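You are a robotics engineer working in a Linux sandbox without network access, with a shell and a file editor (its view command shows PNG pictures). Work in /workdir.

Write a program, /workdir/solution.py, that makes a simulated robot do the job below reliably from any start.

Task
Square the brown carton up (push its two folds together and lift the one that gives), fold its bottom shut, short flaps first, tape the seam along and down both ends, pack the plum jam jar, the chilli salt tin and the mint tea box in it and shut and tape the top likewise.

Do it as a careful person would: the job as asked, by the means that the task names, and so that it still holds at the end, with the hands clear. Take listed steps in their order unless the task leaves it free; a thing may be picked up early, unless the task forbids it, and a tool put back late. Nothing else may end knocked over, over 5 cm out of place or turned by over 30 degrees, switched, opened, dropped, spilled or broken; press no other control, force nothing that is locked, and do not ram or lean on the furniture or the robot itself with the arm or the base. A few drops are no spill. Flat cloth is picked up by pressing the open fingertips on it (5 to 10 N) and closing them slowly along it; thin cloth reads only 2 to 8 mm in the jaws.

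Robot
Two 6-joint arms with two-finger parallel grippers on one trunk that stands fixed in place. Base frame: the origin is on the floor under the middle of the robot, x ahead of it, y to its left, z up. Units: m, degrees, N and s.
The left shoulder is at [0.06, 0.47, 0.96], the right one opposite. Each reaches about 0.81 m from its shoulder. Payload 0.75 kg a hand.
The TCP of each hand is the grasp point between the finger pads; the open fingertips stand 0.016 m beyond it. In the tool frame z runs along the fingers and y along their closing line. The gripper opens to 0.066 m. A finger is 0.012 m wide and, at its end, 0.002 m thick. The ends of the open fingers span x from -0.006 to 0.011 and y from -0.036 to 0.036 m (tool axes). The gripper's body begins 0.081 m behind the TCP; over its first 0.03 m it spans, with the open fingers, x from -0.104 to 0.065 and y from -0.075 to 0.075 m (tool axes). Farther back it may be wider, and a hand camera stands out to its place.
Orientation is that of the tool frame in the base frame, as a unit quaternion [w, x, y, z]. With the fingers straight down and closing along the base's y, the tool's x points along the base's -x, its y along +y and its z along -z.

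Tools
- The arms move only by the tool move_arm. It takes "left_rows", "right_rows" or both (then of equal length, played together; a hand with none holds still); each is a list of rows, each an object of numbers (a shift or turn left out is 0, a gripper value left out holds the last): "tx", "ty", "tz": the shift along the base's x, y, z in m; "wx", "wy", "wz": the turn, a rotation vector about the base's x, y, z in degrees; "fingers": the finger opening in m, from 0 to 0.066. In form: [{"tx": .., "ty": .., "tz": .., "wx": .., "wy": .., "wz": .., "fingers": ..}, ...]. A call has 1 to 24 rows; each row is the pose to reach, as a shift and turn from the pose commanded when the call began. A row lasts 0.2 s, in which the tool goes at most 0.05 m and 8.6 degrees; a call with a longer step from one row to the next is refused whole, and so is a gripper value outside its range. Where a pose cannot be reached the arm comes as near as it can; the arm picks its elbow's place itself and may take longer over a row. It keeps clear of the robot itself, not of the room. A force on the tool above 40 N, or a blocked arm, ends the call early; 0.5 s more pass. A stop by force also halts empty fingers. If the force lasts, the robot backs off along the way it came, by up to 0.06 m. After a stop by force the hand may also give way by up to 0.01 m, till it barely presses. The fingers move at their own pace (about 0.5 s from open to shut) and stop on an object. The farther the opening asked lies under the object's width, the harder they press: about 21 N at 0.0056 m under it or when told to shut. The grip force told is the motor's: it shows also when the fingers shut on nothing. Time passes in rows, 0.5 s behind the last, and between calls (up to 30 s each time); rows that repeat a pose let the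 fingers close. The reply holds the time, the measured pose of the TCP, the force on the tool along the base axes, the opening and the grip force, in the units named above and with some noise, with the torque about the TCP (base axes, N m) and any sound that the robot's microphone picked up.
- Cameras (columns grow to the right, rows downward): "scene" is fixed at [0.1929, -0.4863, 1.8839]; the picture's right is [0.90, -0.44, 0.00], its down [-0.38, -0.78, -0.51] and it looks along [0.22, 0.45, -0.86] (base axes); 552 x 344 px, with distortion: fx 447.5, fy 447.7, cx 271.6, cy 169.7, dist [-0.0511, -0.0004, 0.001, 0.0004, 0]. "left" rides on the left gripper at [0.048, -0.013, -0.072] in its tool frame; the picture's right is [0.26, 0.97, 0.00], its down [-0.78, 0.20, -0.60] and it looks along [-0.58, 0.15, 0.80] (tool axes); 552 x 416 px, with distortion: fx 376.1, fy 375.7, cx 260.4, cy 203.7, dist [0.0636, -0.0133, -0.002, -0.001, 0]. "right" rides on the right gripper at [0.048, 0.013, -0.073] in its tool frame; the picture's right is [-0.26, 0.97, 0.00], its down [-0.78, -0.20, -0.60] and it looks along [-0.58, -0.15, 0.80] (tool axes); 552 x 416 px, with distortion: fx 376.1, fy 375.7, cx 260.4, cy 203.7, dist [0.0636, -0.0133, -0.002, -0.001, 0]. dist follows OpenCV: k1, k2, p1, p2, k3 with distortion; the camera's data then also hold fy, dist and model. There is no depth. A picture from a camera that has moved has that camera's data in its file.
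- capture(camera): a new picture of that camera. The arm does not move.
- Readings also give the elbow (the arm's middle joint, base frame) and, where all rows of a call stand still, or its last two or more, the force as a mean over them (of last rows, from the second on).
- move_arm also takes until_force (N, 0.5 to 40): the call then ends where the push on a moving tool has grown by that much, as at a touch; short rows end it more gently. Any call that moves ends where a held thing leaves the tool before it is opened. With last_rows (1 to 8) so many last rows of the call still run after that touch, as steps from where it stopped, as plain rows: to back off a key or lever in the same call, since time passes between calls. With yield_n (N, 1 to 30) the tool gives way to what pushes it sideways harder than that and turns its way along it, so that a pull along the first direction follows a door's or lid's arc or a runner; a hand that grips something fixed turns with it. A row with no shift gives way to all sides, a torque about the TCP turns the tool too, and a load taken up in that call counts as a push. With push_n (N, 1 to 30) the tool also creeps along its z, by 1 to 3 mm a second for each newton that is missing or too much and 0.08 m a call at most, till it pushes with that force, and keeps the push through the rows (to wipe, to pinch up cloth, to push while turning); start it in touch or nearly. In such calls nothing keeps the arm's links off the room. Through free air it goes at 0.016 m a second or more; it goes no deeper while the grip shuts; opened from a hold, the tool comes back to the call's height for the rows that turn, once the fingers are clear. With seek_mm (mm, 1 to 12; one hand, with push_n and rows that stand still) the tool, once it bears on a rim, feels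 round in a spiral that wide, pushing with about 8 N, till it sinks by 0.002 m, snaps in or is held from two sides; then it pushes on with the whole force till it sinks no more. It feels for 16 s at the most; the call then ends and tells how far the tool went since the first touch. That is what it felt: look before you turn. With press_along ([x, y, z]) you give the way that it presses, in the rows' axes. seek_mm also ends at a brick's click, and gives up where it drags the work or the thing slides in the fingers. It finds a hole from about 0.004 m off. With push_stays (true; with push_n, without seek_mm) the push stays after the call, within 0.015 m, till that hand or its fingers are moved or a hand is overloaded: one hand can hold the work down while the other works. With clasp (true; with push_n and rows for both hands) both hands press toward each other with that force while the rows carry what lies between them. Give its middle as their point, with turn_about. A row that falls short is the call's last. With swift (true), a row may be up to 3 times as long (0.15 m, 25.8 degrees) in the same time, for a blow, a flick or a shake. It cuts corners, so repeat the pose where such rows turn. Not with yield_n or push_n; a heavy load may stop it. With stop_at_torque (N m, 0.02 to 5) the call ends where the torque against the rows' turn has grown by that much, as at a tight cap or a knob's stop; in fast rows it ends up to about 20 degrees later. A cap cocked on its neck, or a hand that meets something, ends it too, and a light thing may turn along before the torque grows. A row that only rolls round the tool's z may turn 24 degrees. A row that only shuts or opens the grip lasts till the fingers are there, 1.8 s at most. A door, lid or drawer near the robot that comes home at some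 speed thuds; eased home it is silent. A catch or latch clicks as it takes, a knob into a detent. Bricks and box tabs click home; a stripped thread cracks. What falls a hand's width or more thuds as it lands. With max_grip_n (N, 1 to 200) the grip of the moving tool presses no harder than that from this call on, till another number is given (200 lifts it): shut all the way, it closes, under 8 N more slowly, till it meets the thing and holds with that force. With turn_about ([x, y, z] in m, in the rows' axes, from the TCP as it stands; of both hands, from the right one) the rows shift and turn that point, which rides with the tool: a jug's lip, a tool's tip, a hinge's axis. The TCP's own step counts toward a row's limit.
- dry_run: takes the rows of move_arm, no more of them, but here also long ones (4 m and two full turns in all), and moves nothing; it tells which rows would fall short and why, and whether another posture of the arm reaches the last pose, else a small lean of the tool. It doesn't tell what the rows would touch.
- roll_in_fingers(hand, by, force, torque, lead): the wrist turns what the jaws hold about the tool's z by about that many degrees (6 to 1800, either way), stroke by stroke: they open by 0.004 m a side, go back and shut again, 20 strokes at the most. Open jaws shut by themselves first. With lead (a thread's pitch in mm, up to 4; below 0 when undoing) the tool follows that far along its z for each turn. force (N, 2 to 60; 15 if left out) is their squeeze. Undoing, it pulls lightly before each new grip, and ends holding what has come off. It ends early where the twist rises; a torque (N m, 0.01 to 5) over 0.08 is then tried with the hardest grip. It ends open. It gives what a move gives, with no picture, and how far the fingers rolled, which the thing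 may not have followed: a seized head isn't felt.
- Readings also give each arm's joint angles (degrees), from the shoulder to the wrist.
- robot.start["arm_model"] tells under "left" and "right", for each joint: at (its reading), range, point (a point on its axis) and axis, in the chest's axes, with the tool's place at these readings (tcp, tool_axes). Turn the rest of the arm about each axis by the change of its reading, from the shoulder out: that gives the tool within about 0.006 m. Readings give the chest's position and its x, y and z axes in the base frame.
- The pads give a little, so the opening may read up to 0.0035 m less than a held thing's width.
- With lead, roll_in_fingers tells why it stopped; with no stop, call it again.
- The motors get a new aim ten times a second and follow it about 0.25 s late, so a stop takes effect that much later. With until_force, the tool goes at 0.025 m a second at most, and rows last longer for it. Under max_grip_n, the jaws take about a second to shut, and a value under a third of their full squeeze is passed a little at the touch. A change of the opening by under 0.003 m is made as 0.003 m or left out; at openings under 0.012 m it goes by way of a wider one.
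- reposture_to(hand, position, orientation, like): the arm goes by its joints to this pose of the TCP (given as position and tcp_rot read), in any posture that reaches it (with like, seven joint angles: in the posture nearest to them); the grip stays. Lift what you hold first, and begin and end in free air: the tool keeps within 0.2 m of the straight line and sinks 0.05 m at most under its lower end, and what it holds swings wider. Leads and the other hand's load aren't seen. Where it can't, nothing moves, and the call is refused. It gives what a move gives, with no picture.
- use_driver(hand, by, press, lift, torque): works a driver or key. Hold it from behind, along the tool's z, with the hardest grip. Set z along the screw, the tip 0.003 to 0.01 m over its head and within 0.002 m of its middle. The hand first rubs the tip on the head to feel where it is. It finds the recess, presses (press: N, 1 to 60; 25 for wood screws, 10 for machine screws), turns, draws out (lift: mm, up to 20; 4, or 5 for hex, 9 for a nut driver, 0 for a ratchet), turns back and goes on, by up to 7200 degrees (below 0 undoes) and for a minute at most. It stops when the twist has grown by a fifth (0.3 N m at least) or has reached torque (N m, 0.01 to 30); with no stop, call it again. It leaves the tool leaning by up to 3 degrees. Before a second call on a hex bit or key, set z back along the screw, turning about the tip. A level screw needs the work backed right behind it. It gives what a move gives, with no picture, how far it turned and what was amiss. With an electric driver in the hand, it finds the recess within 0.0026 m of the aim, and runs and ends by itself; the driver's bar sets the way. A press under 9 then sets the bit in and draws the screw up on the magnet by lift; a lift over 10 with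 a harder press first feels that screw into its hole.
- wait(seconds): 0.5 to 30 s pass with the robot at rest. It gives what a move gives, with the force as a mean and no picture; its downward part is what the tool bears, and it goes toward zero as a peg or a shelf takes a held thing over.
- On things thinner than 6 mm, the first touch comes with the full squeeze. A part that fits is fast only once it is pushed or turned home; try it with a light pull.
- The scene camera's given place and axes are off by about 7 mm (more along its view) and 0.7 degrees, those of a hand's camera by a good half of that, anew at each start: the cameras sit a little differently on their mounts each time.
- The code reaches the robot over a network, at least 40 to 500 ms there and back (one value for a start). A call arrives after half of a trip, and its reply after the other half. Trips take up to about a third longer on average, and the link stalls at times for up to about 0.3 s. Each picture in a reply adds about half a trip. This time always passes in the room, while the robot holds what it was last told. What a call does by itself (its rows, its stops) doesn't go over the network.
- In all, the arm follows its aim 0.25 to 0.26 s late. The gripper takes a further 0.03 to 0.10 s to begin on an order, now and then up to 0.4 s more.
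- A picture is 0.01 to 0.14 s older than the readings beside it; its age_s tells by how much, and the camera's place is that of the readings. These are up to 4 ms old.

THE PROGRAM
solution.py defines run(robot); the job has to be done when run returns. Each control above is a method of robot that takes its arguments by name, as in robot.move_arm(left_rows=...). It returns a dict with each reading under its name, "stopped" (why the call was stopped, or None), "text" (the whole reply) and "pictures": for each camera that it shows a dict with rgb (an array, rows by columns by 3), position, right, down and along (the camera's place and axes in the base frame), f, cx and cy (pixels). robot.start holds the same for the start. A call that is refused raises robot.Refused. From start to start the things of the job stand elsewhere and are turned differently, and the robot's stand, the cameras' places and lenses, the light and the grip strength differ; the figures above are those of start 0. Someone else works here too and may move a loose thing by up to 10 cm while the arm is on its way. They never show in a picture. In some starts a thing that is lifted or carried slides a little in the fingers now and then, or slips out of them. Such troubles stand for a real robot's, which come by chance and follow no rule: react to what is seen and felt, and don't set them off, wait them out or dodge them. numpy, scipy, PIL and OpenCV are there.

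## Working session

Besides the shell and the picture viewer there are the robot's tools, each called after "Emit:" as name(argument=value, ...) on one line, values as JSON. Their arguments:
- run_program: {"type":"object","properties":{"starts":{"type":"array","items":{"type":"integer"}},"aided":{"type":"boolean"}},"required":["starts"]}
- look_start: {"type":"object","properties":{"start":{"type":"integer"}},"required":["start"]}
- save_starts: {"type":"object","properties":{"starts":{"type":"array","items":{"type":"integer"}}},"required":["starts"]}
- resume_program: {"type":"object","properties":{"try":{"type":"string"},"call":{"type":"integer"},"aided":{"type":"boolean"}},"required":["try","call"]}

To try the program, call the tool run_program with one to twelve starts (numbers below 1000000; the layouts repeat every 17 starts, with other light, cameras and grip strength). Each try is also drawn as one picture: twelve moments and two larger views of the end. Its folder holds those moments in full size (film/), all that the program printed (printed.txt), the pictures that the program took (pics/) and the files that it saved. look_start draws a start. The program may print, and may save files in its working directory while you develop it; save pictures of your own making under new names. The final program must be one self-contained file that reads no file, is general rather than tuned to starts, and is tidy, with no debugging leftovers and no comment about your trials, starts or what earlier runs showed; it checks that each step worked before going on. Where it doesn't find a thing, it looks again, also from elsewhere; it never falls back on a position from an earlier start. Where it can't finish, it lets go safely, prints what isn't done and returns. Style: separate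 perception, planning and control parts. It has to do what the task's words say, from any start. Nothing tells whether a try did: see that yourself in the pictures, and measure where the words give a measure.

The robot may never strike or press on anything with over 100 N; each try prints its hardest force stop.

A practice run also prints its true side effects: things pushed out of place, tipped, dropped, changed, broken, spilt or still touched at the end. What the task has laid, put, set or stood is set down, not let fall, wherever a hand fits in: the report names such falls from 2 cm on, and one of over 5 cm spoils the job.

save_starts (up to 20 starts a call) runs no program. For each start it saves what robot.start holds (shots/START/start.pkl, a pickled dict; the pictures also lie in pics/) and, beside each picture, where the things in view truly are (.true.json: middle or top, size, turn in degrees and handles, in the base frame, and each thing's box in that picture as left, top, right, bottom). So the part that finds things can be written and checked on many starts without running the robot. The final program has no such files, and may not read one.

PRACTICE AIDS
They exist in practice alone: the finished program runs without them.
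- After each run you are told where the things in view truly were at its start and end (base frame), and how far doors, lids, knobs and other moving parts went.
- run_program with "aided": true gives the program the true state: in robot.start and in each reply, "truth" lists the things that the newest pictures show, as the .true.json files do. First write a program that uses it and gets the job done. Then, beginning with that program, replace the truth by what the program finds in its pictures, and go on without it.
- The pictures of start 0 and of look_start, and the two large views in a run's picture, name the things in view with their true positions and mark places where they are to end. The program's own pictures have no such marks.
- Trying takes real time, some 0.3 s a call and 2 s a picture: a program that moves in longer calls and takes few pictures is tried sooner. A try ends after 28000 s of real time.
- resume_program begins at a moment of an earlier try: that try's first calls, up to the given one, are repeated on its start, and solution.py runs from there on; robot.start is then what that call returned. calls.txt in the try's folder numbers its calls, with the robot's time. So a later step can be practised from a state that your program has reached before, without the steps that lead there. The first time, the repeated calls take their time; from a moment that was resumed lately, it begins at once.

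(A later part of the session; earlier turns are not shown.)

```bash
cd /workdir; cat src/d_planning.py src/d_planning2.py
```

```text
# ======================================================================================
# Planning
# ======================================================================================

REACH = 0.598                                   # of the wrist from the shoulder, short of a straight arm
PARKED = vec(-45, -20, 112, 0, 88, -20)         # clear of the scene camera's view of the table
ASIDE = vec(0, -20, 112, 0, 88, 0)              # clear of its view of the carton
CLUTTER = Box(vec(0.5, 0, 0.78), np.eye(3), vec(0.3, 0.6, 0.04))      # whatever lies about at first
LEAFLET = Box(vec(0.773, 0.03, 0.843), ry(25), vec(0.1, 0.26, 0.16))     # where it may stand, leaning back
WORK = Carton(vec(0.385, 0.018, MIDDLE_HEIGHT["bottom up"]), -40, "bottom up")
GUN_REST = Gun(vec(0.56, 0.42, GUN_HEIGHT), 8)

Load = namedtuple("Load", "weight centre contact parts")        # in tool axes
NO_LOAD = Load(0.0, 0 * Z, TIP * Z, ())
Body = namedtuple("Body", "q opening load")


def reachable(hand, pose):
    """The pose, leant towards the shoulder about the fingertips as far as the reach demands."""
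    tip = pose.p + TIP * pose.R[:, 2]
    axis = unit(np.cross(pose.R[:, 2], tip - shoulder(hand)))
    for lean in np.arange(0, 25, 0.5):
        leant = at_tip(tip, from_rotvec(axis * lean) @ pose.R, pose.opening)
        if np.linalg.norm(leant.p - HAND * leant.R[:, 2] - shoulder(hand)) <= REACH:
            return leant
    raise OutOfReach(f"the {hand} arm cannot reach {np.round(pose.p, 3)}")


def sample_motion(start, steps, speed, turn):
    """Rows of (joint angles, opening) for each hand, in straight lines through steps of poses."""
    rows, q = [], dict(start)
    origin = {hand: forward(hand, q[hand]) for hand in q}
    for step in steps:
        count = 1 + int(max(max(np.linalg.norm(pose.p - origin[hand].p) / speed,
                                np.linalg.norm(to_rotvec(pose.R @ origin[hand].R.T)) / turn)
                            for hand, pose in step.items()) - 1e-6)
        for index in range(1, count + 1):
            for hand, pose in step.items():
                q[hand] = nearest_posture(hand, reachable(hand, between(origin[hand], pose, index / count)), q[hand])
                if joint_margin(q[hand]) < 0:
                    raise OutOfReach(f"a joint of the {hand} arm would meet its limit")
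            rows.append({hand: (q[hand], pose.opening) for hand, pose in step.items()})
        origin.update(step)
    return rows


def joint_line(hand, start, end):
    """Joint angles from start to end, in steps that the tool can make in a row."""
    way = [forward(hand, start + (end - start) * share).p for share in np.linspace(0, 1, 9)]
    turn = np.linalg.norm(np.abs(end - start) @ [[1, 0, 0], [0, 1, 0], [0, 1, 0], [0, 0, 1], [0, 1, 0], [0, 0, 1]])
    count = 1 + int(max(np.linalg.norm(np.diff(way, axis=0), axis=1).max() * 8 / 0.042, turn / 8))
    return [start + (end - start) * index / count for index in range(1, count + 1)]


def clearance(parts, boxes, other=None):
    """Least distance of an arm's parts from boxes and from a tree of the other arm's points."""
    points = np.concatenate(parts)
    least = min(box_distance(points, box).min() for box in boxes)
    return least if other is None else min(least, other.query(points, distance_upper_bound=0.06)[0].min() - 0.012)


def body_points(hand, body):
    return np.concatenate(arm_parts(hand, body.q, body.opening, body.load.parts))


def find_route(hand, body, end, boxes, other):
    """Joint angles that lead an arm to an end, clear of the boxes and of the other arm; None if there are none."""
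    @cache
    def room(*q):
        return clearance([body_points(hand, body._replace(q=q))], boxes, other)

    def ways_out(q):
        pose, ways = forward(hand, q), [[q]]
        for shift in (0.05 * Z, 0.11 * Z, 0.18 * Z, vec(-0.045, 0, 0.09), -0.07 * pose.R[:, 2]):
            try:
                rows = sample_motion({hand: q}, [{hand: shifted(pose, shift)}], 0.03, 7)
                ways.append([q] + [row[hand][0] for row in rows])
            except OutOfReach:
                pass
        ways += [way + joint_line(hand, way[-1], way[-1] - vec(0, lift, 0, 0, 0, 0))
                 for way in (ways[0], ways[-1]) for lift in (15, 32)]
        need = min(0.015, room(*q) - 0.003)
        return [way for way in ways if all(room(*angles) >= need for angles in way[1:])], need

    if joint_margin(end) < 0 or room(*end) < -0.006:
        return None
    (outs, need_out), (ins, need_in) = ways_out(body.q), ways_out(end)
    options = [(out, joint_line(hand, out[-1], back[-1]), back) for out in outs for back in ins]
    options += [(out, joint_line(hand, out[-1], ASIDE) + joint_line(hand, ASIDE, back[-1]), back)
                for out in outs for back in ins]
    options.sort(key=lambda option: sum(map(len, option)))
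    for wanted, (out, middle, back) in product((0.02, 0.011), options):
        growth = 0.004 * np.arange(len(middle))
        needs = np.minimum(wanted, np.minimum(need_out + growth, need_in + growth[::-1]))
        if all(room(*q) >= need for q, need in zip(middle, needs)):
            return out[1:] + middle + back[-2::-1]
    return None


def plan_travel(bodies, ends, boxes):
    """Lists of rows that take the arms to their ends: together where they keep apart, else one after the other."""
    def apart(row):
        left, right = (body_points(hand, bodies[hand]._replace(q=row[hand][0])) for hand in SIDE)
        return cKDTree(left).query(right, distance_upper_bound=0.025)[0].min() > 0.025

    for order in permutations(ends):
        now, routes = dict(bodies), {}
        for hand in order:
            other = RIGHT if hand == LEFT else LEFT
            route = find_route(hand, now[hand], ends[hand], boxes, cKDTree(body_points(other, now[other])))
            if route is None:
                break
            routes[hand] = [(q, now[hand].opening) for q in route]
            now[hand] = now[hand]._replace(q=ends[hand])
        else:
            rows = [{hand: route[min(index, len(route) - 1)] for hand, route in routes.items()}
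                    for index in range(max(map(len, routes.values())))]
            if len(routes) == 1 or all(map(apart, rows)):
                return [rows]
            return [[{hand: row} for row in route] for hand, route in routes.items()]
    raise OutOfReach(f"no free way for the {' and the '.join(ends)} arm")


def looking(hand, target, R, distance):
    """Pose whose camera sees a point between the open fingers."""
    side = SIDE[hand]
    return Pose(target - R @ (vec(0.048, -0.013 * side, -0.072) + distance * unit((-0.62, 0.13 * side, 0.78))), R, OPEN)


def calibration_postures(hand, flat, count=7):
    """Postures as unlike each other as can be from which a hand's camera sees the flat carton, in a short round."""
    options = []
    for sway, pitch, roll, distance in product(range(-45, 46, 15), range(-50, 21, 14), range(-120, 121, 30),
                                               (0.27, 0.35)):
        R = rz(heading(flat.centre - shoulder(hand))) @ rx(sway) @ ry(pitch) @ rz(roll) @ DOWN
        pose = looking(hand, flat.point(0, 0.015, 0), R, distance)
        if pose.p[2] - flat.centre[2] < 0.7 * distance - 0.045:
            continue
        if np.linalg.norm(pose.p - HAND * R[:, 2] - shoulder(hand)) < REACH - 0.01:
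            q = postures(hand, pose)[0]
            if (abs(q[3]) < 75 and 25 < q[4] < 112 and abs(q[5]) < 100
                    and clearance(arm_parts(hand, q, OPEN), ROOM + [LEAFLET]) > 0.04):
                options.append(q)
    if len(options) < count:
        raise Trouble(f"the {hand} hand cannot get a good view of the carton")
    options = np.array(options)
    scaled = options / vec(25, 25, 35, 45, 30, 70)
    chosen = [np.linalg.norm(scaled - scaled.mean(0), axis=1).argmax()]
    while len(chosen) < count:
        chosen.append(np.linalg.norm(scaled[:, None] - scaled[chosen], axis=2).min(1).argmax())
    return min(permutations(options[chosen]),
               key=lambda order: np.abs(np.diff([ASIDE, *order, ASIDE], axis=0)).max(1).sum())


def both(value_of):
    return {hand: value_of(hand) for hand in SIDE}


def raised(step, height):
    return {hand: shifted(pose, height * Z) for hand, pose in step.items()}


def overlooking(hand, target):
    """A pose from which a hand's camera sees what lies round a point."""
    return reachable(hand, looking(hand, target, rz(heading(target - shoulder(hand))) @ ry(-5) @ DOWN, 0.33))


# ---- Squaring the carton up ----

def opened(flat, angle):
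    """The carton that the flat one becomes when its near fold is lifted by that angle."""
    return Carton(flat.point(0, 0.075 - HALF_SHORT * cosd(angle), 0.002 + HALF_SHORT * sind(angle)), flat.yaw,
                  "lying", 90 - angle)


def drag_stroke(flat, place):
    """Poses of the flat carton in a stroke that takes it to its place, or as near as the hands can turn it."""
    turn = wrap(place.yaw - flat.yaw)
    end = place.centre - np.interp(abs(turn), [46, 60], [0, 0.07]) * X
    return [Flat(flat.centre + (end - flat.centre) * share, flat.yaw + np.clip(turn, -46, 46) * share)
            for share in np.linspace(0, 1, 7)]


def dragging(stroke):
    """Both hands' fingertips on the flat carton along a stroke."""
    middle = (stroke[0].yaw + stroke[-1].yaw) / 2
    return [both(lambda hand: at_tip(flat.point(*rz(-middle) @ Y * 0.1 * SIDE[hand]) + 0.011 * Z,
                                     rx(-8 * SIDE[hand]) @ DOWN)) for flat in stroke]


def squaring_place(flat, gun, things):
    """Where the flat carton has room to be squared, and whether the gun would be in its way."""
    least = max(thing.centre[1] for thing in things) + 0.31
    gun_points = np.concatenate(GUN_PARTS) @ gun.axes.T + gun.centre
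    most = min(0.07, gun_points[:, 1].min() - 0.26)
    place = Flat(vec(0.47, max(least, min(most, flat.centre[1])), TABLE), 0)
    first = drag_stroke(flat, place)
    boxes = [box for pose in (*first[1:], *drag_stroke(first[-1], place), opened(place, 135)) for box in pose.boxes()]
    return place, clearance([gun_points], boxes) < 0.012


def pinning(flat, short, height):
    """Left fingertips so far short of the upper layer's edge, beneath which the lower layer stands out a little."""
    return at_tip(flat.point(-0.1195 - short, 0.085, height), flat.axes @ ry(-45) @ frame(-Z, Y))


def hooking(flat, angle):
    """Right hand with its lower finger under the near fold, which it has lifted by that angle."""
    tilt = np.interp(angle, [45, 100], [18, 45])
    fold = vec(-0.04, -0.03, 0.007) + rx(-angle) @ vec(0, -0.152, 0) - 0.002 * sind(angle) * Y
    under = rx(min(tilt - 5, 90 - angle)) @ Z * np.interp(angle, [30, 80], [0.0105, 0.02])
    return at_tip(flat.point(*(fold - under)), flat.axes @ rx(tilt) @ DOWN, 0.05, -1)


def hook_push(flat, angle):
    """Force that pushes the two folds together and keeps the finger under the near one."""
    return flat.axes @ vec(-0.3, 1, -0.6 * min(angle / 60, 1)) * np.interp(angle, [8, 30, 60], [5.9, 3.5, 2.3])


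# ---- Standing it up and turning it over ----

def pinching(carton, tipped, opening, back=0.0):
    """Both hands at the short bottom flaps of a carton that is tipped so far from lying towards bottom up."""
    def pose(hand):
        R = carton.axes @ ry(tipped - 62) @ DOWN
        return Pose(carton.point(*ry(tipped) @ vec(-0.1095, HALF_LONG * SIDE[hand], 0)) - back * R[:, 2], R, opening)

    return both(pose)


def pinching_from_above(carton, opening):
    return {hand: pose._replace(R=carton.axes @ ry(-10 * SIDE[hand]) @ DOWN)
            for hand, pose in pinching(carton, 90, opening).items()}


def moved_to(carton, place, share, height):
    """The carton so far on its way to a place, with its middle at that height."""
    centre = carton.centre + (place.centre - carton.centre) * share
    return replace(carton, centre=vec(*centre[:2], height), yaw=carton.yaw + wrap(place.yaw - carton.yaw) * share)


def standing_up(carton):
    """Steps that lift the lying carton, tip it and set it down bottom up, and the carton as it then stands."""
    lifted = replace(carton, centre=vec(0.45, min(carton.centre[1], 0.04), 0.885))
    stood = Carton(vec(0.345, 0, MIDDLE_HEIGHT["bottom up"]), 0, "bottom up", carton.shear)
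    steps = [pinching(replace(carton, centre=carton.centre + 0.03 * Z), 0, 0.0)]
    steps += [pinching(moved_to(lifted, stood, share, 0.885 + 0.007 * sind(180 * share)), 90 * share, 0.0)
              for share in np.linspace(0, 1, 10)]
    return steps, stood


def spinning(carton):
    """Steps that carry the standing carton by its flaps to the work place."""
    low = MIDDLE_HEIGHT["bottom up"] - 0.001
    way = [(share, low + 0.011) for share in np.linspace(0, 1, 7)] + [(1, low)]
    return [pinching_from_above(moved_to(carton, WORK, *point), 0.0) for point in way]


def clasping(middle, yaw, turned, slope, gap):
    """The hands on the end walls: the open left one turns the carton, the right one's tips are the pivot."""
    axes, up = rz(yaw), ry(-turned) @ Z
    fingers = -(cosd(slope) * Y + sind(slope) * up)
    left = axes @ frame(fingers, np.cross(fingers, ry(-turned) @ X))
    right = axes @ frame(cosd(48) * Y - sind(48) * ry(-20) @ Z, ry(-20) @ Z) @ rz(-90)
    return {LEFT: at_tip(middle + axes @ Y * (0.109 + gap + 0.004 * abs(sind(slope))), left, OPEN),
            RIGHT: at_tip(middle - axes @ Y * (0.111 + gap), right)}


def turning_over(carton):
    """(middle, yaw, turned, slope) at each stage of turning the clasped carton over and setting it down."""
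    here, there, end = carton.centre * (1, 1, 0), vec(0.365, 0.03, 0), WORK.centre * (1, 1, 0)
    stages = [(here + 0.85 * Z, carton.yaw, 0, 30), (here + 0.862 * Z, carton.yaw, 0, 28), (there + 0.875 * Z, -28, 0, 10)]
    stages += [(there + height * Z, -28, turned, slope) for turned, slope, height in (
        (20, 5, 0.895), (45, 0, 0.9), (70, 0, 0.9), (90, 0, 0.9), (112, 0, 0.895), (135, 0, 0.89), (160, -3, 0.88),
        (180, -6, 0.85))]
    return stages + [(end + 0.825 * Z, WORK.yaw, 180, -17), (end + 0.805 * Z, WORK.yaw, 180, -22)]


# ---- Folding flaps ----

SHORT_FLAP, LONG_FLAP = {LEFT: FAR, RIGHT: NEAR}, {LEFT: INNER, RIGHT: OUTER}


def overfolding(carton, angle, off=0.002):
    """Both hands on the short flaps of the empty carton, which they can fold far past level."""
    radius, lean = np.interp(angle, [110, 150], [0.05, 0.035]), np.interp(angle, [0, 90, 120, 170], [25, 18, 14, 0])
    return both(lambda hand: at_tip(carton.flap_point(SHORT_FLAP[hand], angle, radius, off, 0.008),
                                    carton.axes @ rx(-SIDE[hand] * lean) @ ry(-6) @ DOWN))


def spreading(carton, walls, angle):
    """Both hands on the inner faces of two opposite flaps."""
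    if walls is SHORT_FLAP:
        turns, radius, off = {LEFT: ry(-10), RIGHT: ry(0)}, 0.055, -0.004
    else:
        turns, radius, off = {LEFT: ry(-18) @ rx(-5), RIGHT: rx(20) @ ry(8)}, 0.06, -0.007
    return both(lambda hand: at_tip(carton.flap_point(walls[hand], angle, radius, off), carton.axes @ turns[hand] @ DOWN))


def tucking(carton, angle, off=0.002, radius=0.052, along=0.012):
    """Both hands on the short flaps of the full carton: the left one shut, the right one with its nearer finger."""
    return {LEFT: at_tip(carton.flap_point(FAR, angle, radius, off + 0.002, along), carton.axes @ rx(-42) @ rz(-90) @ DOWN),
            RIGHT: at_tip(carton.flap_point(NEAR, angle, radius, off, along), carton.axes @ rx(10) @ ry(3) @ DOWN, OPEN, -1)}


def straddling(carton, depth):
    """The open right hand with a finger on each short flap."""
    return at_tip(carton.point(0.026, 0.046, SHORT_CREASE - depth), carton.axes @ rx(10) @ ry(3) @ DOWN, OPEN, 1)


def folding_long(carton, hand, angle, off=0.005, radius=0.06):
    """A hand on its long flap. The two push in line at first, then part so as to pass each other at the seam."""
    if hand == LEFT:
        turn, along = rx(-14) @ ry(-34), np.interp(angle, [60, 85], [0.006, 0.028])
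    else:
        turn, along = rz(-12) @ ry(np.interp(angle, [0, 60], [35, 55])), np.interp(angle, [60, 66], [0.006, -0.012])
    return at_tip(carton.flap_point(LONG_FLAP[hand], angle, radius, off, along), carton.axes @ turn @ DOWN)


def flap_push(carton, hand, angle):
    """Force that holds a long flap at that angle."""
    return carton.axes @ vec(SIDE[hand] * cosd(angle), 0, -sind(angle)) * 0.11 * angle


def barring(carton, along=-0.012, height=0.0, across=-0.023):
    """The right fingers laid across the seam, which holds both long flaps down."""
    R = carton.axes @ rz(-12) @ ry(62) @ DOWN
    return at_tip(carton.on_top(across, along, height) + 0.003 * R[:, 0], R)


# ---- The tape gun ----

WALL = HALF_LONG + 0.002 + ROLLER               # from the carton's middle to the roller on an end wall


def gun_hover(grasp):
    return shifted(grasp, 0.11 * Z + 0.035 * unit(grasp.R[:, 0] * (1, 1, 0)))


def gun_grasp(gun):
    """The left hand round the gun's handle, askew as far as its last joint demands and leant as the deck allows."""
    for skew, lean in product(sorted(range(-24, 25, 2), key=abs), (25, 20, 15, 10, 5)):
        grasp = Pose(gun.point(-0.199, 0.033, -0.0025), rz(gun.yaw + skew) @ ry(-lean) @ DOWN @ rz(180), 0.05)
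        way = np.array([postures(LEFT, reachable(LEFT, pose))[0]
                        for pose in (grasp, gun_hover(grasp), shifted(grasp, 0.2 * Z))])
        if (np.abs(way[:, 5]).max() < 168 and np.ptp(way[:, 5]) < 90
                and clearance(arm_parts(LEFT, way[0], grasp.opening), ROOM[1:]) > 0.012):
            return grasp
    raise OutOfReach("the left hand cannot take the tape gun")


def gun_load(hold, weight=4.0):
    return Load(weight, vec(0.05, 0, 0.06), hold.roller, [hold.roller + part @ hold.axes.T for part in GUN_PARTS])


def rolling(hold, carton, along, height, lean, across=0.0):
    """Left hand with the roller so far along the seam and above the top, and the gun leant ahead so far."""
    R = carton.axes @ rx(-lean) @ np.column_stack([-Z, -Y, -X]) @ hold.axes.T
    return Pose(carton.on_top(across, along, height) - R @ hold.roller, R, 0.0)


def inspecting(hand, carton):
    """A pose from which a hand's camera sees its end wall of the shut carton, and the top."""
    side = SIDE[hand]
    R = carton.axes @ (rz(-55) if hand == LEFT else rz(90)) @ ry(-10) @ DOWN
    return reachable(hand, looking(hand, carton.point(0, side * 0.09, 0.03), R, 0.24))


# ---- Packing ----

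Slot = namedtuple("Slot", "along floor tilt")
SLOTS = (Slot(-0.062, 0.748, -3), Slot(0.002, 0.7445, 12), Slot(0.066, 0.748, 25))
GRIP_DEPTH = 0.01                               # of the tool's centre point under a thing's top


def share_slots(things):
    """The farther off a thing stands, the more the hand leans to reach it, and the farther is its slot."""
    order = sorted(things, key=lambda thing: np.linalg.norm(thing.centre - shoulder(RIGHT)))
    return {thing.item: slot for thing, slot in zip(order, SLOTS)}


def thing_grasp(thing, tilt, others):
    """The right hand round a thing's top, turned so that the fingers miss its neighbours. Also gives that turn."""
    def pose(yaw):
        return reachable(RIGHT, Pose(thing.centre - GRIP_DEPTH * Z, rz(yaw) @ ry(-tilt) @ DOWN, OPEN))

    def merit(yaw):
        room = clearance(arm_parts(RIGHT, postures(RIGHT, pose(yaw))[0], OPEN)[:-2], ROOM[1:] + others)
        return min(room, 0.012) - abs(yaw - 10) * 1e-5

    yaw = max(wrap(thing.yaw, 90) + vec(-90, 0, 90) if thing.item.square else range(-60, 91, 15), key=merit)
    return pose(yaw), yaw


def thing_load(thing, grasp):
    box, = thing.boxes()
    outline = box.centre + box_outline(-box.half, box.half, 0.014) @ box.axes.T
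    return Load(1.0, 0.02 * Z, TIP * Z, [(outline - grasp.p) @ grasp.R])


def in_slot(carton, item, slot):
    return Standing(vec(*carton.point(0, slot.along, 0)[:2], slot.floor + item.height), carton.yaw, item)
```

```bash
cd /workdir; cat src/a_geometry.py src/b_models.py
```

```text
"""Square a flat carton up, tape its bottom, pack three things in it and tape its top.

Parts: geometry, models of the things, perception, planning, control, and the job itself.
Units are metres, degrees and newtons; places are in the robot's base frame.
"""
from collections import namedtuple
from dataclasses import dataclass, replace
from functools import cache
from itertools import permutations, product

import cv2
import numpy as np
from scipy.spatial import cKDTree
from scipy.spatial.transform import Rotation

# ======================================================================================
# Geometry
# ======================================================================================

X, Y, Z = np.eye(3)
LEFT, RIGHT = "left", "right"
SIDE = {LEFT: 1, RIGHT: -1}
DOWN = np.diag([-1.0, 1.0, -1.0])       # fingers down, closing along the base's y
TIP = 0.016                             # fingertips beyond the tool's centre point
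OPEN = 0.066                            # widest opening of the fingers
UPPER_ARM, FOREARM, HAND = (0.06, 0.0, 0.3), 0.3, 0.1997
JOINT_LOW = np.array([-175, -104, 2, -175, -105, -175.0])
JOINT_HIGH = np.array([175, 70, 178, 175, 126, 175.0])

Pose = namedtuple("Pose", "p R opening")
Box = namedtuple("Box", "centre axes half")


class Trouble(Exception):
    """A step did not work."""


class OutOfReach(Trouble):
    """An arm cannot take a pose."""


def vec(*values):
    return np.array(values, float)


def unit(v):
    return np.asarray(v, float) / np.linalg.norm(v)


def sind(angle):
    return np.sin(np.radians(angle))


def cosd(angle):
    return np.cos(np.radians(angle))


def wrap(angle, period=360.0):
    return (angle + period / 2) % period - period / 2


def heading(v):
    return np.degrees(np.arctan2(v[1], v[0]))


def rx(angle):
    c, s = cosd(angle), sind(angle)
    return np.array([[1, 0, 0], [0, c, -s], [0, s, c]])


def ry(angle):
    c, s = cosd(angle), sind(angle)
    return np.array([[c, 0, s], [0, 1, 0], [-s, 0, c]])


def rz(angle):
    c, s = cosd(angle), sind(angle)
    return np.array([[c, -s, 0], [s, c, 0], [0, 0, 1]])


def from_rotvec(turn):
    return Rotation.from_rotvec(np.radians(turn)).as_matrix()


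def to_rotvec(R):
    return np.degrees(Rotation.from_matrix(R).as_rotvec())


def frame(z, x):
    """Axes with the given z and with x as near to the given one as can be."""
    z = unit(z)
    x = unit(x - (x @ z) * z)
    return np.column_stack([x, np.cross(z, x), z])


def at_tip(point, R, opening=0.0, finger=0):
    """Pose with the middle of the fingertips, or the tip of finger -1 or +1, at a point."""
    return Pose(point - R @ vec(0, finger * opening / 2, TIP), R, opening)


def shifted(pose, shift):
    return pose._replace(p=pose.p + shift)


def between(a, b, share):
    turn = to_rotvec(b.R @ a.R.T)
    return Pose(a.p + (b.p - a.p) * share, from_rotvec(turn * share) @ a.R, b.opening)


def box_distance(points, box):
    """Distance of points from a box; negative inside."""
    beyond = np.abs((points - box.centre) @ box.axes) - box.half
    return np.linalg.norm(np.maximum(beyond, 0), axis=-1) + np.minimum(beyond.max(-1), 0)


def box_outline(low, high, spacing):
    """Points along the twelve edges of a box."""
    ticks = [np.linspace(a, b, int((b - a) / spacing) + 2) for a, b in zip(low, high)]
    grid = np.array(list(product(*ticks)))
    return grid[((grid == low) | (grid == high)).sum(1) >= 2]


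def shoulder(hand):
    return vec(0.06, 0.47 * SIDE[hand], 0.96)


def chain(hand, q):
    """Place and axes of the tool, and a point and the axis of each joint."""
    side = SIDE[hand]
    waist = rz(-side * q[0])
    upper = waist @ ry(q[1])
    fore = upper @ ry(q[2])
    bent = fore @ rz(-side * q[3]) @ ry(q[4])
    elbow = shoulder(hand) + upper @ UPPER_ARM
    wrist = elbow + FOREARM * fore[:, 2]
    points = np.array([shoulder(hand)] * 2 + [elbow] + [wrist] * 3)
    axes = np.array([-side * Z, waist[:, 1], waist[:, 1], -side * fore[:, 2], bent[:, 1], -side * bent[:, 2]])
    return wrist + HAND * bent[:, 2], bent @ rz(-side * q[5]), points, axes


def forward(hand, q, opening=0.0):
    return Pose(*chain(hand, q)[:2], opening)


def jacobian(hand, q):
    p, _, points, axes = chain(hand, q)
    return np.vstack([np.cross(axes, p - points).T, axes.T])


def postures(hand, pose):
    """The two sets of joint angles that give a pose, with the wrist bent either way."""
    side = SIDE[hand]
    wrist = pose.p - HAND * pose.R[:, 2] - shoulder(hand)
    upper = np.linalg.norm(UPPER_ARM)
    cosine = (wrist @ wrist - upper ** 2 - FOREARM ** 2) / (2 * upper * FOREARM)
    if abs(cosine) > 1:
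        raise OutOfReach(f"the {hand} arm cannot reach {np.round(pose.p, 3)}")
    bend, kink = np.degrees(np.arccos(cosine)), heading(vec(UPPER_ARM[2], UPPER_ARM[0]))
    lift = heading(vec(wrist[2], np.hypot(*wrist[:2]))) - heading(vec(upper + FOREARM * cosine, FOREARM * sind(bend)))
    rest = (rz(heading(wrist)) @ ry(lift + bend)).T @ pose.R
    pitch = np.degrees(np.arccos(np.clip(rest[2, 2], -1, 1)))
    twist, roll = heading(rest[:2, 2]), heading(vec(-rest[2, 0], rest[2, 1]))
    return [vec(-side * heading(wrist), lift - kink, bend + kink,
                wrap(-side * (twist + half)), sign * pitch, wrap(-side * (roll + half)))
            for sign, half in ((1, 0), (-1, 180))]


def nearest_posture(hand, pose, q):
    """Joint angles for a pose that follow on from the angles q."""
    return min((q + wrap(option - q) for option in postures(hand, pose)), key=lambda new: np.abs(new - q).sum())


def joint_margin(q):
    return min((q - JOINT_LOW).min(), (JOINT_HIGH - q).min())


# ======================================================================================
# Models of the robot's body and of the things
# ======================================================================================

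TABLE = 0.74                            # height of the table top
BOARD = 0.0035                          # thickness of the card
FLAP = 0.075                            # from a flap's crease to its free edge
HALF_LONG, HALF_SHORT = 0.107, 0.077    # from the carton's middle to its walls
LONG_CREASE, SHORT_CREASE = 0.0485, 0.0445
FLAT_TOP = 0.752                        # upper face of the flat carton
MIDDLE_HEIGHT = {"lying": 0.819, "bottom up": 0.864, "upright": 0.7905}
ROLLER = 0.0115                         # radius of the tape gun's roller
TRAY = 0.744                            # floor of the tray that the things stand on
GUN_HEIGHT = 0.769                      # middle plane of the gun as it lies on the table

# A tint is how much redder than green, and greener than blue, a thing's top is than the table.
Item = namedtuple("Item", "name half height square grip tint")
ITEMS = (Item("plum jam jar", 0.025, 0.062, False, 15.0, (-0.04, 0.18)),
         Item("chilli salt tin", 0.0255, 0.052, False, 12.0, (0.18, 0.36)),
         Item("mint tea box", 0.026, 0.066, True, 8.0, (-0.49, 0.14)))

ROOM = [Box(vec(0.6, 0, TABLE - 0.05), np.eye(3), vec(0.6, 1.0, 0.05)),     # the table
        Box(vec(0, 0, 0.733), np.eye(3), vec(0.18, 0.6, 0.1))]              # the robot's deck


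def finger_points():
    """Outline of one finger from its inner face, in tool axes."""
    return np.array([(x, y, z)
                     for z in np.arange(TIP, -0.079, -0.0078)
                     for x in np.linspace(np.interp(-z, [-TIP, 0.05], [-0.003, -0.028]),
                                          np.interp(-z, [-TIP, 0.035, 0.045], [0.006, 0.018, 0.028]), 3)
                     for y in (np.interp(-z, [-TIP, 0.05], [0, 0.005]),
                               np.interp(-z, [-TIP, 0.028, 0.045], [0.002, 0.022, 0.026]))])


FINGER = finger_points()
HAND_PARTS = [box_outline(vec(*low), vec(*high), 0.014) for low, high in (
    ((-0.020, -0.078, -0.100), (0.020, 0.078, -0.078)),     # rail
    ((0.045, -0.034, -0.094), (0.066, 0.034, -0.072)),      # camera
    ((-0.120, -0.025, -0.143), (-0.065, 0.025, -0.098)),    # outrigger
    ((-0.065, -0.020, -0.110), (0.045, 0.020, -0.090)),     # bracket
    ((-0.030, -0.032, -0.215), (0.030, 0.032, -0.100)))]    # wrist
LINK = box_outline(vec(-0.03, -0.035, 0), vec(0.03, 0.035, 0.3), 0.03)

# The gun's axes: origin in the roller, x from the handle to the roller, y towards the roll.
GUN_ROLL = vec(-0.105, 0.06, 0)
GUN_BOXES = [Box(GUN_ROLL, np.eye(3), vec(0.048, 0.048, 0.029)),
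             Box(vec(-0.23, 0.0335, 0), np.eye(3), vec(0.065, 0.012, 0.017)),
             Box(vec(-0.025, 0.008, 0), np.eye(3), vec(0.036, 0.018, 0.029))]
GUN_PARTS = [box_outline(box.centre - box.half, box.centre + box.half, 0.014) for box in GUN_BOXES]


def arm_parts(hand, q, opening, carried=()):
    """Convex sets of points that outline an arm and what it carries (given in tool axes)."""
    p, R, joints, axes = chain(hand, q)
    finger = FINGER + opening / 2 * Y
    parts = [p + part @ R.T for part in (finger, finger * (1, -1, 1), *HAND_PARTS, *carried)]
    for start, end in ((joints[2], joints[3]), (joints[1], joints[2])):
        parts.append(start + LINK @ frame(end - start, np.cross(axes[1], end - start)).T)
    return parts


@dataclass(frozen=True)
class Thing:
    """Something that lies on the table, with its place and turn."""
    centre: np.ndarray
    yaw: float

    @property
    def axes(self):
        return rz(self.yaw)

    def point(self, *local):
        return self.centre + self.axes @ vec(*local)


@dataclass(frozen=True)
class Flat(Thing):
    """The flat carton, from the middle of its outline at table height: x along the tube, folds at y = +-0.18."""
    attitude = "flat"

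    def boxes(self):
        return [Box(self.point(0, 0, 0.006), self.axes, vec(0.1235, 0.18, 0.006))]


@dataclass(frozen=True)
class Gun(Thing):
    """The tape gun on the table, from its roller."""

    def boxes(self):
        return [Box(self.point(*box.centre), self.axes, box.half) for box in GUN_BOXES]


# How the gun hangs in the left hand once it has swung down in the fingers: its roller and its axes, in tool axes.
Hold = namedtuple("Hold", "roller axes")
HANGING_AXES = (ry(-51) @ DOWN @ rz(180)).T
HANGING = Hold(HANGING_AXES @ vec(0.203, -0.0325, 0.005), HANGING_AXES)


@dataclass(frozen=True)
class Standing(Thing):
    """One of the things to pack, from the middle of its top."""
    item: Item = None

    def boxes(self):
        half = vec(self.item.half, self.item.half, self.item.height / 2)
        return [Box(self.centre - half[2] * Z, self.axes, half)]


FAR, NEAR, INNER, OUTER = range(4)      # the walls at +y, -y, -x and +x of a standing carton


@dataclass(frozen=True)
class Carton(Thing):
    """The squared carton, from its middle. Standing, its seam runs along y; lying, its tube runs along x."""
    attitude: str = "lying"
    shear: float = 0.0                  # how far its corners are from square
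    upper: tuple = (0, 0, 0, 0)         # how far each flap is folded in; when lying, those at -x
    lower: tuple = (0, 0, 0, 0)
    play: tuple = (0, 0, 0, 0)          # how far each upper flap may be from that angle
    taped: bool = False                 # whether tape may hide the upper seam

    @property
    def top(self):
        """Outer face of the shut upper flaps."""
        return self.centre[2] + LONG_CREASE + 0.002

    def on_top(self, across, along, height=0.0):
        return self.point(across, along, LONG_CREASE + 0.002 + height)

    def panels(self):
        """The four walls, the four upper flaps and the four lower flaps."""
        axes = self.axes @ ry(-90) if self.attitude == "lying" else self.axes
        across = vec(cosd(self.shear), -sind(self.shear), 0)
        walls = ((HALF_LONG * Y, across, HALF_SHORT, SHORT_CREASE), (-HALF_LONG * Y, -across, HALF_SHORT, SHORT_CREASE),
                 (-HALF_SHORT * across, Y, HALF_LONG, LONG_CREASE), (HALF_SHORT * across, -Y, HALF_LONG, LONG_CREASE))
        boxes = []

        def add(middle, along, up, half_width, half_height):
            boxes.append(Box(self.centre + axes @ middle, axes @ np.column_stack([along, up, np.cross(along, up)]),
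                             vec(half_width, half_height, BOARD / 2)))

        for middle, along, half_width, crease in walls:
            add(middle, along, Z, half_width, crease)
        for end, angles in ((Z, self.upper), (-Z, self.lower)):
            for (middle, along, half_width, crease), angle in zip(walls, angles):
                up = end * cosd(angle) + np.cross(along, Z) * sind(angle)
                add(middle + crease * end + FLAP / 2 * up, along, up, half_width - 0.005, FLAP / 2)
        return boxes

    boxes = panels

    def flap_point(self, wall, angle, radius, off=0.0, along=0.0):
        """Point by an upper flap at that angle: so far from its crease, off its outer face and along it."""
        out, reach, crease = ((Y, HALF_LONG, SHORT_CREASE), (-Y, HALF_LONG, SHORT_CREASE),
                              (-X, HALF_SHORT, LONG_CREASE), (X, HALF_SHORT, LONG_CREASE))[wall]
        return self.point(*(out * (reach - radius * sind(angle) + off * cosd(angle))
                            + Z * (crease + radius * cosd(angle) + off * sind(angle))
                            + (X if wall in (FAR, NEAR) else Y) * along))
```

```bash
cd /workdir; cat dev/harness.py; cat dev/m1.py; cat dev/ed.py; cat dev/lib.py
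```

```text
# ---- development harness ----
import pickle, traceback, glob, os, time, sys, functools
np.set_printoptions(precision=4, suppress=True, linewidth=250)
DEV = open('dev.txt', 'w', buffering=1)
def log(*a): print(*a, file=DEV)
def mm(v): return '[' + ' '.join('%.0f' % (1000 * x) for x in v) + ']'
def ints(v): return '[' + ' '.join('?' if x is None else '%.0f' % x for x in v) + ']'
def true_carton(T, like):
    g = lambda n: T.get('brown carton ' + n)
    l, r, f = g('left wall'), g('right wall'), T.get('brown carton')
    if not (l or r): return None
    w, sign = (l, 1) if l else (r, -1)
    if w['centre'][2] < .755:
        yaw = heading(-vec(*w['axis'])); return Flat(vec(*w['centre'][:2], TABLE) - rz(yaw) @ vec(0, .105 * sign, 0), yaw)
    if l and r: a, b = vec(*l['centre']), vec(*r['centre']); c = (a + b) / 2; yaw = wrap(heading(a - b) - 90)
    elif f: yaw = wrap(f['yaw'] + 90); c = vec(*w['centre']) - rz(yaw) @ Y * .107 * sign
    else: return None
    l = w
    att = 'lying' if abs(l['axis'][2]) < .7 else 'upright' if l['axis'][2] * UPSIGN > 0 else 'bottom up'
    names = dict(lying=('bottom', 'top', ('left', 'right', 'front', 'back')), upright=('top', 'bottom', ('left', 'right', 'back', 'front')))
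    up, lo, ws = names['upright' if att == 'upright' else 'lying']
    fl = lambda e, d: tuple((g(f'{w} {e} flap') or {}).get('now', x if like else None) for w, x in zip(ws, d))
    sh = (90 - l['now']) * (-1 if att == 'upright' else 1)
    return Carton(c, yaw, att, sh, fl(up, getattr(like, 'upper', (0,) * 4)), fl(lo, getattr(like, 'lower', (0,) * 4)), getattr(like, 'play', (0,) * 4))
UPSIGN = -1
def true_gun(T):
    g = T.get('red tape gun')
    if g: return Gun(vec(*g['centre']) + rz(g['yaw']) @ vec(.1415, -.0505, 0), g['yaw'])
def true_item(T, i):
    if i.name in T: return Standing(vec(*T[i.name]['centre'][:2], T[i.name]['foot_top_z'][1]), wrap(T[i.name]['yaw'], 90), i)
def show(t):
    if t is None: return 'None'
    s = f'{mm(t.centre)} {t.yaw:.1f}'
    return s + (f' {t.attitude[:3]} {t.shear:.0f} {ints(t.upper)}' if isinstance(t, Carton) else '')
class Rec:
    def __init__(s, robot):
        s.r = robot; s.start = robot.start; s.Refused = robot.Refused; s.log = []; s.truth = {}; s.fresh = {}; s.calls = 0; s.last = robot.start; s.job = None; s.where = []; s.shown = ''; s.see(robot.start)
    def see(s, r):
        if r.get('truth'): s.fresh.update({t['name']: t for t in r['truth']}); s.truth.update(s.fresh); s.tc = true_carton(s.fresh, None) or getattr(s, 'tc', None)
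    def __getattr__(s, name):
        def call(**k):
            try: r = getattr(s.r, name)(**k)
            except s.Refused as e: log('   REFUSED', name, e); s.calls += 1; raise
            s.calls += 1
            if name == 'capture':
                s.see(r); p = r['pictures'][k['camera']]
                s.log.append(dict(camera=k['camera'], picture={a: b for a, b in p.items() if a != 'rgb'}, jpg=cv2.imencode('.png', p['rgb'])[1], reply={a: b for a, b in s.last.items() if a not in ('pictures', 'truth')}, truth=r.get('truth'), where='/'.join(s.where), state=state(s.job)))
            else:
                s.last = r; s.fresh = {}; s.see(r)
                odd = [l[:170] for l in r['text'].split('\n') if not l.startswith(('left_', 'right_', 'chest', 't:', 'left joints', 'right joints', 'stops so'))]
                s.odd = ' '.join(odd).replace('heard: ', '')
                if odd and name != 'move_arm': log('   !', r['t'], odd)
            return r
        return call
    def save(s): pickle.dump(s.log, open('log.pkl', 'wb'))
def state(j):
    with np.printoptions(precision=9, threshold=10 ** 9, linewidth=10 ** 6):
        return repr((dict((k, v) for k, v in vars(j).items() if k not in ('arms', 'eyes', 'robot')), {h: replace(a, load=a.load._replace(parts=())) for h, a in j.arms.arm.items()}, j.eyes.errors))
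def restore(j, text, reply):
    d, j.arms.arm, j.eyes.errors = eval(text, dict(globals(), array=np.array, Hold=lambda **k: HANGING if 'swing' in k else Hold(**k))); vars(j).update(d); j.arms.reply = reply
    if j.hold: j.arms.carry(LEFT, gun_load(j.hold))
STATES = []
def traced(name, f):
    @functools.wraps(f)
    def g(s, *a, **k):
        r = s.arms.robot; r.where.append(name)
        STATES.append((r.calls, '/'.join(r.where), state(s), {a: b for a, b in s.arms.reply.items() if a not in ('pictures', 'truth')}))
        log(f'> {r.calls} t={s.arms.reply["t"]:.0f} {"/".join(r.where)} pic {len(r.log)}')
        try: return f(s, *a, **k)
        except Trouble as e:
            if not hasattr(e, 'told'): e.told = 1; log('TROUBLE', name, e)
            raise
        finally: r.where.pop()
    return g
QUIET = ('steps', 'obstacles', 'expect', 'travel', 'step_aside', 'locate', 'approach', 'approach_carton', 'roll', 'roller', 'correct_roller', 'set_hold', 'at_work', 'long_hover', 'see_carton', 'see_gun', 'see_thing', 'attempt')
for cls in (Bench, Job):
    for n_, f_ in list(vars(cls).items()):
        if callable(f_) and not n_.startswith('_') and n_ not in QUIET: setattr(cls, n_, traced(n_, f_))
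def true_roller(j):
    r = j.arms.robot; g = r.fresh.get('red tape gun'); c = getattr(r, 'tc', None)
    if not g or not isinstance(c, Carton): return None
    o = vec(*c.centre[:2], c.centre[2] + .0505); C = c.axes.T @ (vec(*g['centre']) - o); H = c.axes.T @ (vec(*g['handles'][0]) - o); d = H - C
    lam = np.degrees(np.arctan2(d[1], d[2])) - 10.3; G = rx(-lam) @ np.column_stack([-Z, -Y, -X]); p = C + G @ vec(.1415, -.0505, 0); p[0] = C[0] + (C[0] - H[0]) * 1.45
    return p, lam, g['tilt']
def gunstate(j):
    t = true_roller(j); r = j.arms.reply; tau = jacobian(LEFT, j.arms.read(LEFT)).T @ np.r_[r['left_contact_force'], r['left_ft_torque']]
    return (f"TRUE {mm(t[0])} lean {t[1]:.0f} tilt {t[2]}" if t else '') + f' t6 {tau[5]:.2f} push{ints(j.arms.arm[LEFT].push @ j.carton.axes)}'
_send = Arms.send
def send(s, orders, options):
    try: _send(s, orders, options)
    finally:
        if WATCH: s.robot.see(s.robot.r.capture(camera=SCENE)); s.robot.calls += 1
        f = sys._getframe(1)
        while f and f.f_code.co_name in ('play', 'follow', 'move', 'shift', 'grip', 'settle', 'travel', 'roll', 'step_aside'): last = f.f_code.co_name; f = f.f_back
        j = s.robot.job; c = true_carton(s.robot.fresh, None); taping = j.hold and not any('_gun' in w for w in s.robot.where)
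        log(f'   {s.robot.calls} {f.f_code.co_name} {last} n{len(orders)}', *[f'{h[0].upper()} lack{mm(s.lack(h))} ' + (f'w{1000 * s.width(h):.1f}' if taping else f'F{ints(s.force(h))} w{1000 * s.width(h):.0f}') for h in SIDE if h in orders[0]],
            'roller ' + mm(j.roller()) + ' ' + gunstate(j) if taping else '', '| ' + show(c) if c and show(c) != s.robot.shown else '', '!' + s.robot.odd if s.robot.odd else '')
        s.robot.shown = show(c) if c else s.robot.shown
        STATES.append((s.robot.calls, '.', state(j), {a: b for a, b in s.reply.items() if a not in ('pictures', 'truth')}))
Arms.send = send
_locate = Bench.locate
def locate(s, name, find, guesses, hands, spare):
    r = s.arms.robot; shares = []; t0 = time.process_time(); n0 = len(r.log)
    def spy(*a):
        out = find(*a); shares.append(round(float(out[1]), 2)); return out
    try: found = _locate(s, name, spy, guesses, hands, spare)
    except Trouble:
        found = None
        if not SUBST: log(f'  = {name} pics {n0}.. shares {shares} NOT FOUND'); raise
    g = guesses[0]; T = r.fresh
    true = true_carton(T, found or g) if name == 'carton' else true_gun(T) if name == 'tape gun' else true_item(T, g.item)
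    bad = true is not None and (found is None or type(found) != type(true) or np.linalg.norm((found.centre - true.centre)[:2]) > .012 or getattr(found, 'attitude', 0) != getattr(true, 'attitude', 0)
                                or ((not isinstance(true, Standing) or true.item.square) and abs(wrap(found.yaw - true.yaw, 90 if isinstance(true, Standing) else 360)) > 6)
                                or (isinstance(true, Carton) and np.abs(np.subtract(found.upper, true.upper)).max() > 20))
    log(f'  = {name} pics {n0}.. shares {shares} cpu {time.process_time() - t0:.1f} found {show(found)} true {show(true)}', 'BAD' * bool(bad))
    if bad and SUBST:
        if isinstance(true, Carton): true = replace(true, centre=vec(*true.centre[:2], (found or g).centre[2] if (found or g).attitude == true.attitude else MIDDLE_HEIGHT[true.attitude]))
        return true
    if found is None: raise Trouble(name + ' not found')
    return found
Bench.locate = locate
def spy(name, text):
    f = globals()[name]
    def g(*a):
        out = f(*a); log('  =', name, text(a, out)); return out
    globals()[name] = g
spy('find_roller', lambda a, o: f'{mm(o[0] - a[1])} {o[1]:.2f}')
spy('find_seam', lambda a, o: f'{1000 * (o[0].centre - a[1].centre) @ a[1].axes[:, 0]:.1f} {o[1]:.2f}')
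spy('find_bare', lambda a, o: {k: int(v) for k, v in o.items()})
SUBST, RESUME, CODE, WATCH = False, None, None, False
_run, _init = run, Job.__init__
def init(s, robot): _init(s, robot); robot.job = s
Job.__init__ = init
def run(robot):
    r = Rec(robot)
    try:
        if RESUME:
            j = Job(r) if 'left_joint angles' in r.start else None
            calls, where, text, reply = [x for x in pickle.load(open(glob.glob(f'/workdir/runs/{RESUME[0]}/states.pkl')[0], 'rb')) if x[0] == RESUME[1]][-1]
            if j is None: r.start = r.last = reply; j = Job(r)
            restore(j, text, reply); r.calls = calls; CODE(j)
        elif CODE: CODE(Job(r))
        else: _run(r)
    except Exception as e:
        log(traceback.format_exc() if not isinstance(e, Trouble) else repr(e)); print('EXC', '/'.join(f.name for f in traceback.extract_tb(e.__traceback__) if f.name != 'g'), repr(e))
    r.save(); pickle.dump(STATES, open('states.pkl', 'wb'))
def from_step(j, name):
    names = [n for n, _ in j.steps()]
    for n, step in j.steps()[next(i for i, n in enumerate(names) if name in n):]:
        if not j.attempt(n, step): return
exec(open('/workdir/dev/lib.py').read()); exec(open('/workdir/dev/mock2.py').read())
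import inspect, traceback
def stack(): return [f.function for f in inspect.stack(0)]
class Mock3(Mock):
    def __init__(s,n): super().__init__(n); s.held={h:0 for h in SIDE}; s.worst={}; s.job=None; s.calls=0
    def move_arm(s,**k):
        st=stack(); name=next((f for f in st[1:] if hasattr(Job,f) and f not in('travel','roll','approach','approach_carton','step_aside','__init__')),'?')+('/t' if 'travel' in st else '')
        if 'max_grip_n' in k:
            if 'take_gun' in st: s.held[LEFT]=.021
            elif 'pack' in st: s.held[RIGHT]=.05
        n=len(k.get('left_rows') or k.get('right_rows')); assert n<=24
        o=dict(s.cmd)
        for i in range(n):
            for h in SIDE:
                if not k.get(h+'_rows'): continue
                r=k[h+'_rows'][i]
                c=Pose(o[h].p+vec(r['tx'],r['ty'],r['tz']),from_rotvec([r['wx'],r['wy'],r['wz']])@o[h].R,0); assert 0<=r['fingers']<=.066
                assert np.linalg.norm(c.p-s.cmd[h].p)<.05 and np.linalg.norm(to_rotvec(c.R@s.cmd[h].R.T))<8.6
                s.cmd[h]=c; q=nearest_posture(h,c,s.q[h])
                if r['fingers']>s.held[h]: s.held[h]=0
                s.w[h]=max(r['fingers'],s.held[h])
                if np.abs(q-s.q[h]).max()>20: print('  jump',name,h,s.q[h].round(),q.round())
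                s.q[h]=q
            s.check(name)
        s.calls+=1
        r=s.rep(.2*n+.6); r['text']='heard: rip rip snap'; return r
    def check(s,name):
        j=s.job; P={h:np.concatenate(arm_parts(h,s.q[h]-sag(h,s.q[h]),s.w[h],j.arms.arm[h].load.parts)) for h in SIDE}
        d={'hands':cKDTree(P[LEFT]).query(P[RIGHT],distance_upper_bound=.05)[0].min()}
        for h in SIDE:
            d['deck'+h[0]]=box_distance(P[h],ROOM[1]).min(); d['back'+h[0]]=box_distance(P[h],LEAFLET).min(); d['joint'+h[0]]=joint_margin(s.q[h])/400
            if j.gun is not None:
                if not j.hold and 'gun' not in name: d['gun'+h[0]]=clearance([P[h]],j.gun.boxes())
                if j.things and 'pack' not in name: d['things'+h[0]]=clearance([P[h]],[b for t in j.things.values() for b in t.boxes()])
                if 'gun' in name or 'pack' in name or 'check' in name: d['carton'+h[0]]=clearance([P[h]],j.carton.boxes())
        for k,v in d.items():
            if v<s.worst.get((name,k),.012): s.worst[name,k]=v
class MJob(Job):
    def survey(s):
        T=truths(s.n); s.travel(both(lambda h:PARKED)); s.cartons=[true_flat(T)]; s.gun=true_gun(T); ti=true_items(T); s.things={i:ti[i.name] for i in ITEMS}
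    def locate(s,name,find,guesses,hands,spare): return guesses[0]
find_roller=lambda v,r,a:(r,1); find_seam=lambda v,c:(c,1); find_bare=lambda v,c:{}
_fs=find_standing; find_standing=lambda views,thing,radius:(thing,1)
Eyes.view=lambda s,name,hiding=0:None
if os.path.exists('/workdir/dev/m1_extra.py'): exec(open('/workdir/dev/m1_extra.py').read())
for n in map(int,sys.argv[1:]):
    r=Mock3(n); j=MJob(r); j.n=n; r.job=j; t=time.time(); times=[]
    try:
        for name,step in j.steps(): step(); times.append(round(r.r['t']))
    except Exception as e:
        print(n,'FAIL',name,repr(e),[f'{f.name}:{f.lineno}' for f in traceback.extract_tb(e.__traceback__)][1:])
    print(n,'t',times,'calls',r.calls,'cpu %.0f'%(time.time()-t),{f'{a}:{b}':round(v*1000) for (a,b),v in r.worst.items()})
def sub(path, a, b, count=1):
    s=open(path).read(); assert a in s, (path, a[:60]); open(path,'w').write(s.replace(a,b,count))
def cut(path, a, b, new):
    s=open(path).read(); i=s.index(a); j=s.index(b,i); open(path,'w').write(s[:i]+new+s[j:])
A,B,C1,C,D1,D,E_,F=['/workdir/src/'+n+'.py' for n in 'a_geometry b_models c_perception c_perception2 d_planning d_planning2 e_control f_job'.split()]
H='/workdir/dev/harness.py'
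import glob,pickle,json,os,sys,time
for f in sorted(glob.glob('/workdir/src/[a-f]_*.py')): exec(compile(open(f).read(),f,'exec'))
np.set_printoptions(precision=3,suppress=True,linewidth=200)
def truths(n):
    T={}
    for f in glob.glob(f'/workdir/shots/{n}/pics/*.true.json'):
        t=json.load(open(f)); T.update({a['name']:a for a in (t if isinstance(t,list) else t['things'])})
    return T
def true_flat(T):
    for k,d in (('back wall',-.075),('left wall',.105),('right wall',-.105)):
        w=T.get('brown carton '+k)
        if w:
            yaw=heading(-vec(*w['axis'])); return Flat(vec(*w['centre'][:2],TABLE)-rz(yaw)@vec(0,d,0),yaw)
def true_gun(T):
    g=T.get('red tape gun')
    if g: return Gun(vec(*g['centre'])+rz(g['yaw'])@vec(.1415,-.0505,0),g['yaw'])
def true_items(T):
    return {i.name:Standing(vec(*T[i.name]['centre'][:2],T[i.name]['foot_top_z'][1]),wrap(T[i.name]['yaw'],90),i) for i in ITEMS if i.name in T}
def save(ims,cols=3,scale=1.,out='/workdir/tmp/m.png'):
    ims=[cv2.resize(np.ascontiguousarray(i),None,fx=scale,fy=scale,interpolation=cv2.INTER_CUBIC if scale>1 else cv2.INTER_AREA) for i in ims]
    h=max(i.shape[0] for i in ims); w=max(i.shape[1] for i in ims); W=np.zeros((h*((len(ims)+cols-1)//cols),w*min(cols,len(ims)),3),'u1')
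    for k,i in enumerate(ims): W[k//cols*h:k//cols*h+i.shape[0],k%cols*w:k%cols*w+i.shape[1]]=i if i.ndim==3 else i[...,None]
    cv2.imwrite(out,W[...,::-1])
def start(n): return pickle.load(open(f'/workdir/shots/{n}/start.pkl','rb'))
def load(run):
    L=pickle.load(open(glob.glob(f'/workdir/runs/{run}*/log.pkl')[0],'rb'))
    for v in L: v['picture']['rgb']=cv2.imdecode(v.pop('jpg'),1); v['T']={t['name']:t for t in v['truth'] or []}
    return L
ERR0={LEFT:np.zeros(15),RIGHT:np.zeros(15),'scene':np.zeros(6)}
def mkview(v,E=ERR0):
    r=v['reply']; q={h:np.delete(r[h+'_joint angles'],2) for h in SIDE}
    parts=[p for h in SIDE for p in arm_parts(h,q[h]+E[h][6:12],r[h+'_gripper_width'])]
    w=View(v['camera'],v['picture'],q.get(v['camera']),E[v['camera']],parts); w.rgb=v['picture']['rgb']; return w
def draw(w,edges=None,boxes=(),k=1,col=(0,255,0)):
    im=cv2.resize(w.rgb,None,fx=k,fy=k,interpolation=cv2.INTER_CUBIC); m=cv2.resize(w.free,None,fx=k,fy=k)<.5; im[m]=im[m]*.7+vec(0,0,70)
    if edges is not None:
        for u in w.camera.project(edges.points[w.sees(edges.points,boxes)]): cv2.circle(im,tuple(np.round((u+.5)*k-.5).astype(int)),1,col,-1)
    return im if w.name=='scene' else im[::-1,::-1]
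def startview(n,cam='scene'):
    s=start(n); return mkview(dict(camera=cam,picture=s['pictures'][cam],reply=s))
RUNS62=(102,105,109,110,113,117)
def load62(n):
    L=load(f'062_start{n}'); E=pickle.load(open(f'/workdir/tmp/E{n}.pkl','rb')); T={}
    for v in L: T.update(v['T'])
    return L,E,T
def st(v): return eval(v['state'],dict(globals(),array=np.array))
def lview(v):
    d,arms,E=st(v); return mkview(v,E)
def pics(run,idx,cols=3,scale=1.):
    L=load(run); save([L[i]['picture']['rgb'] if L[i]['camera']=='scene' else L[i]['picture']['rgb'][::-1,::-1] for i in idx],cols,scale); return L
```

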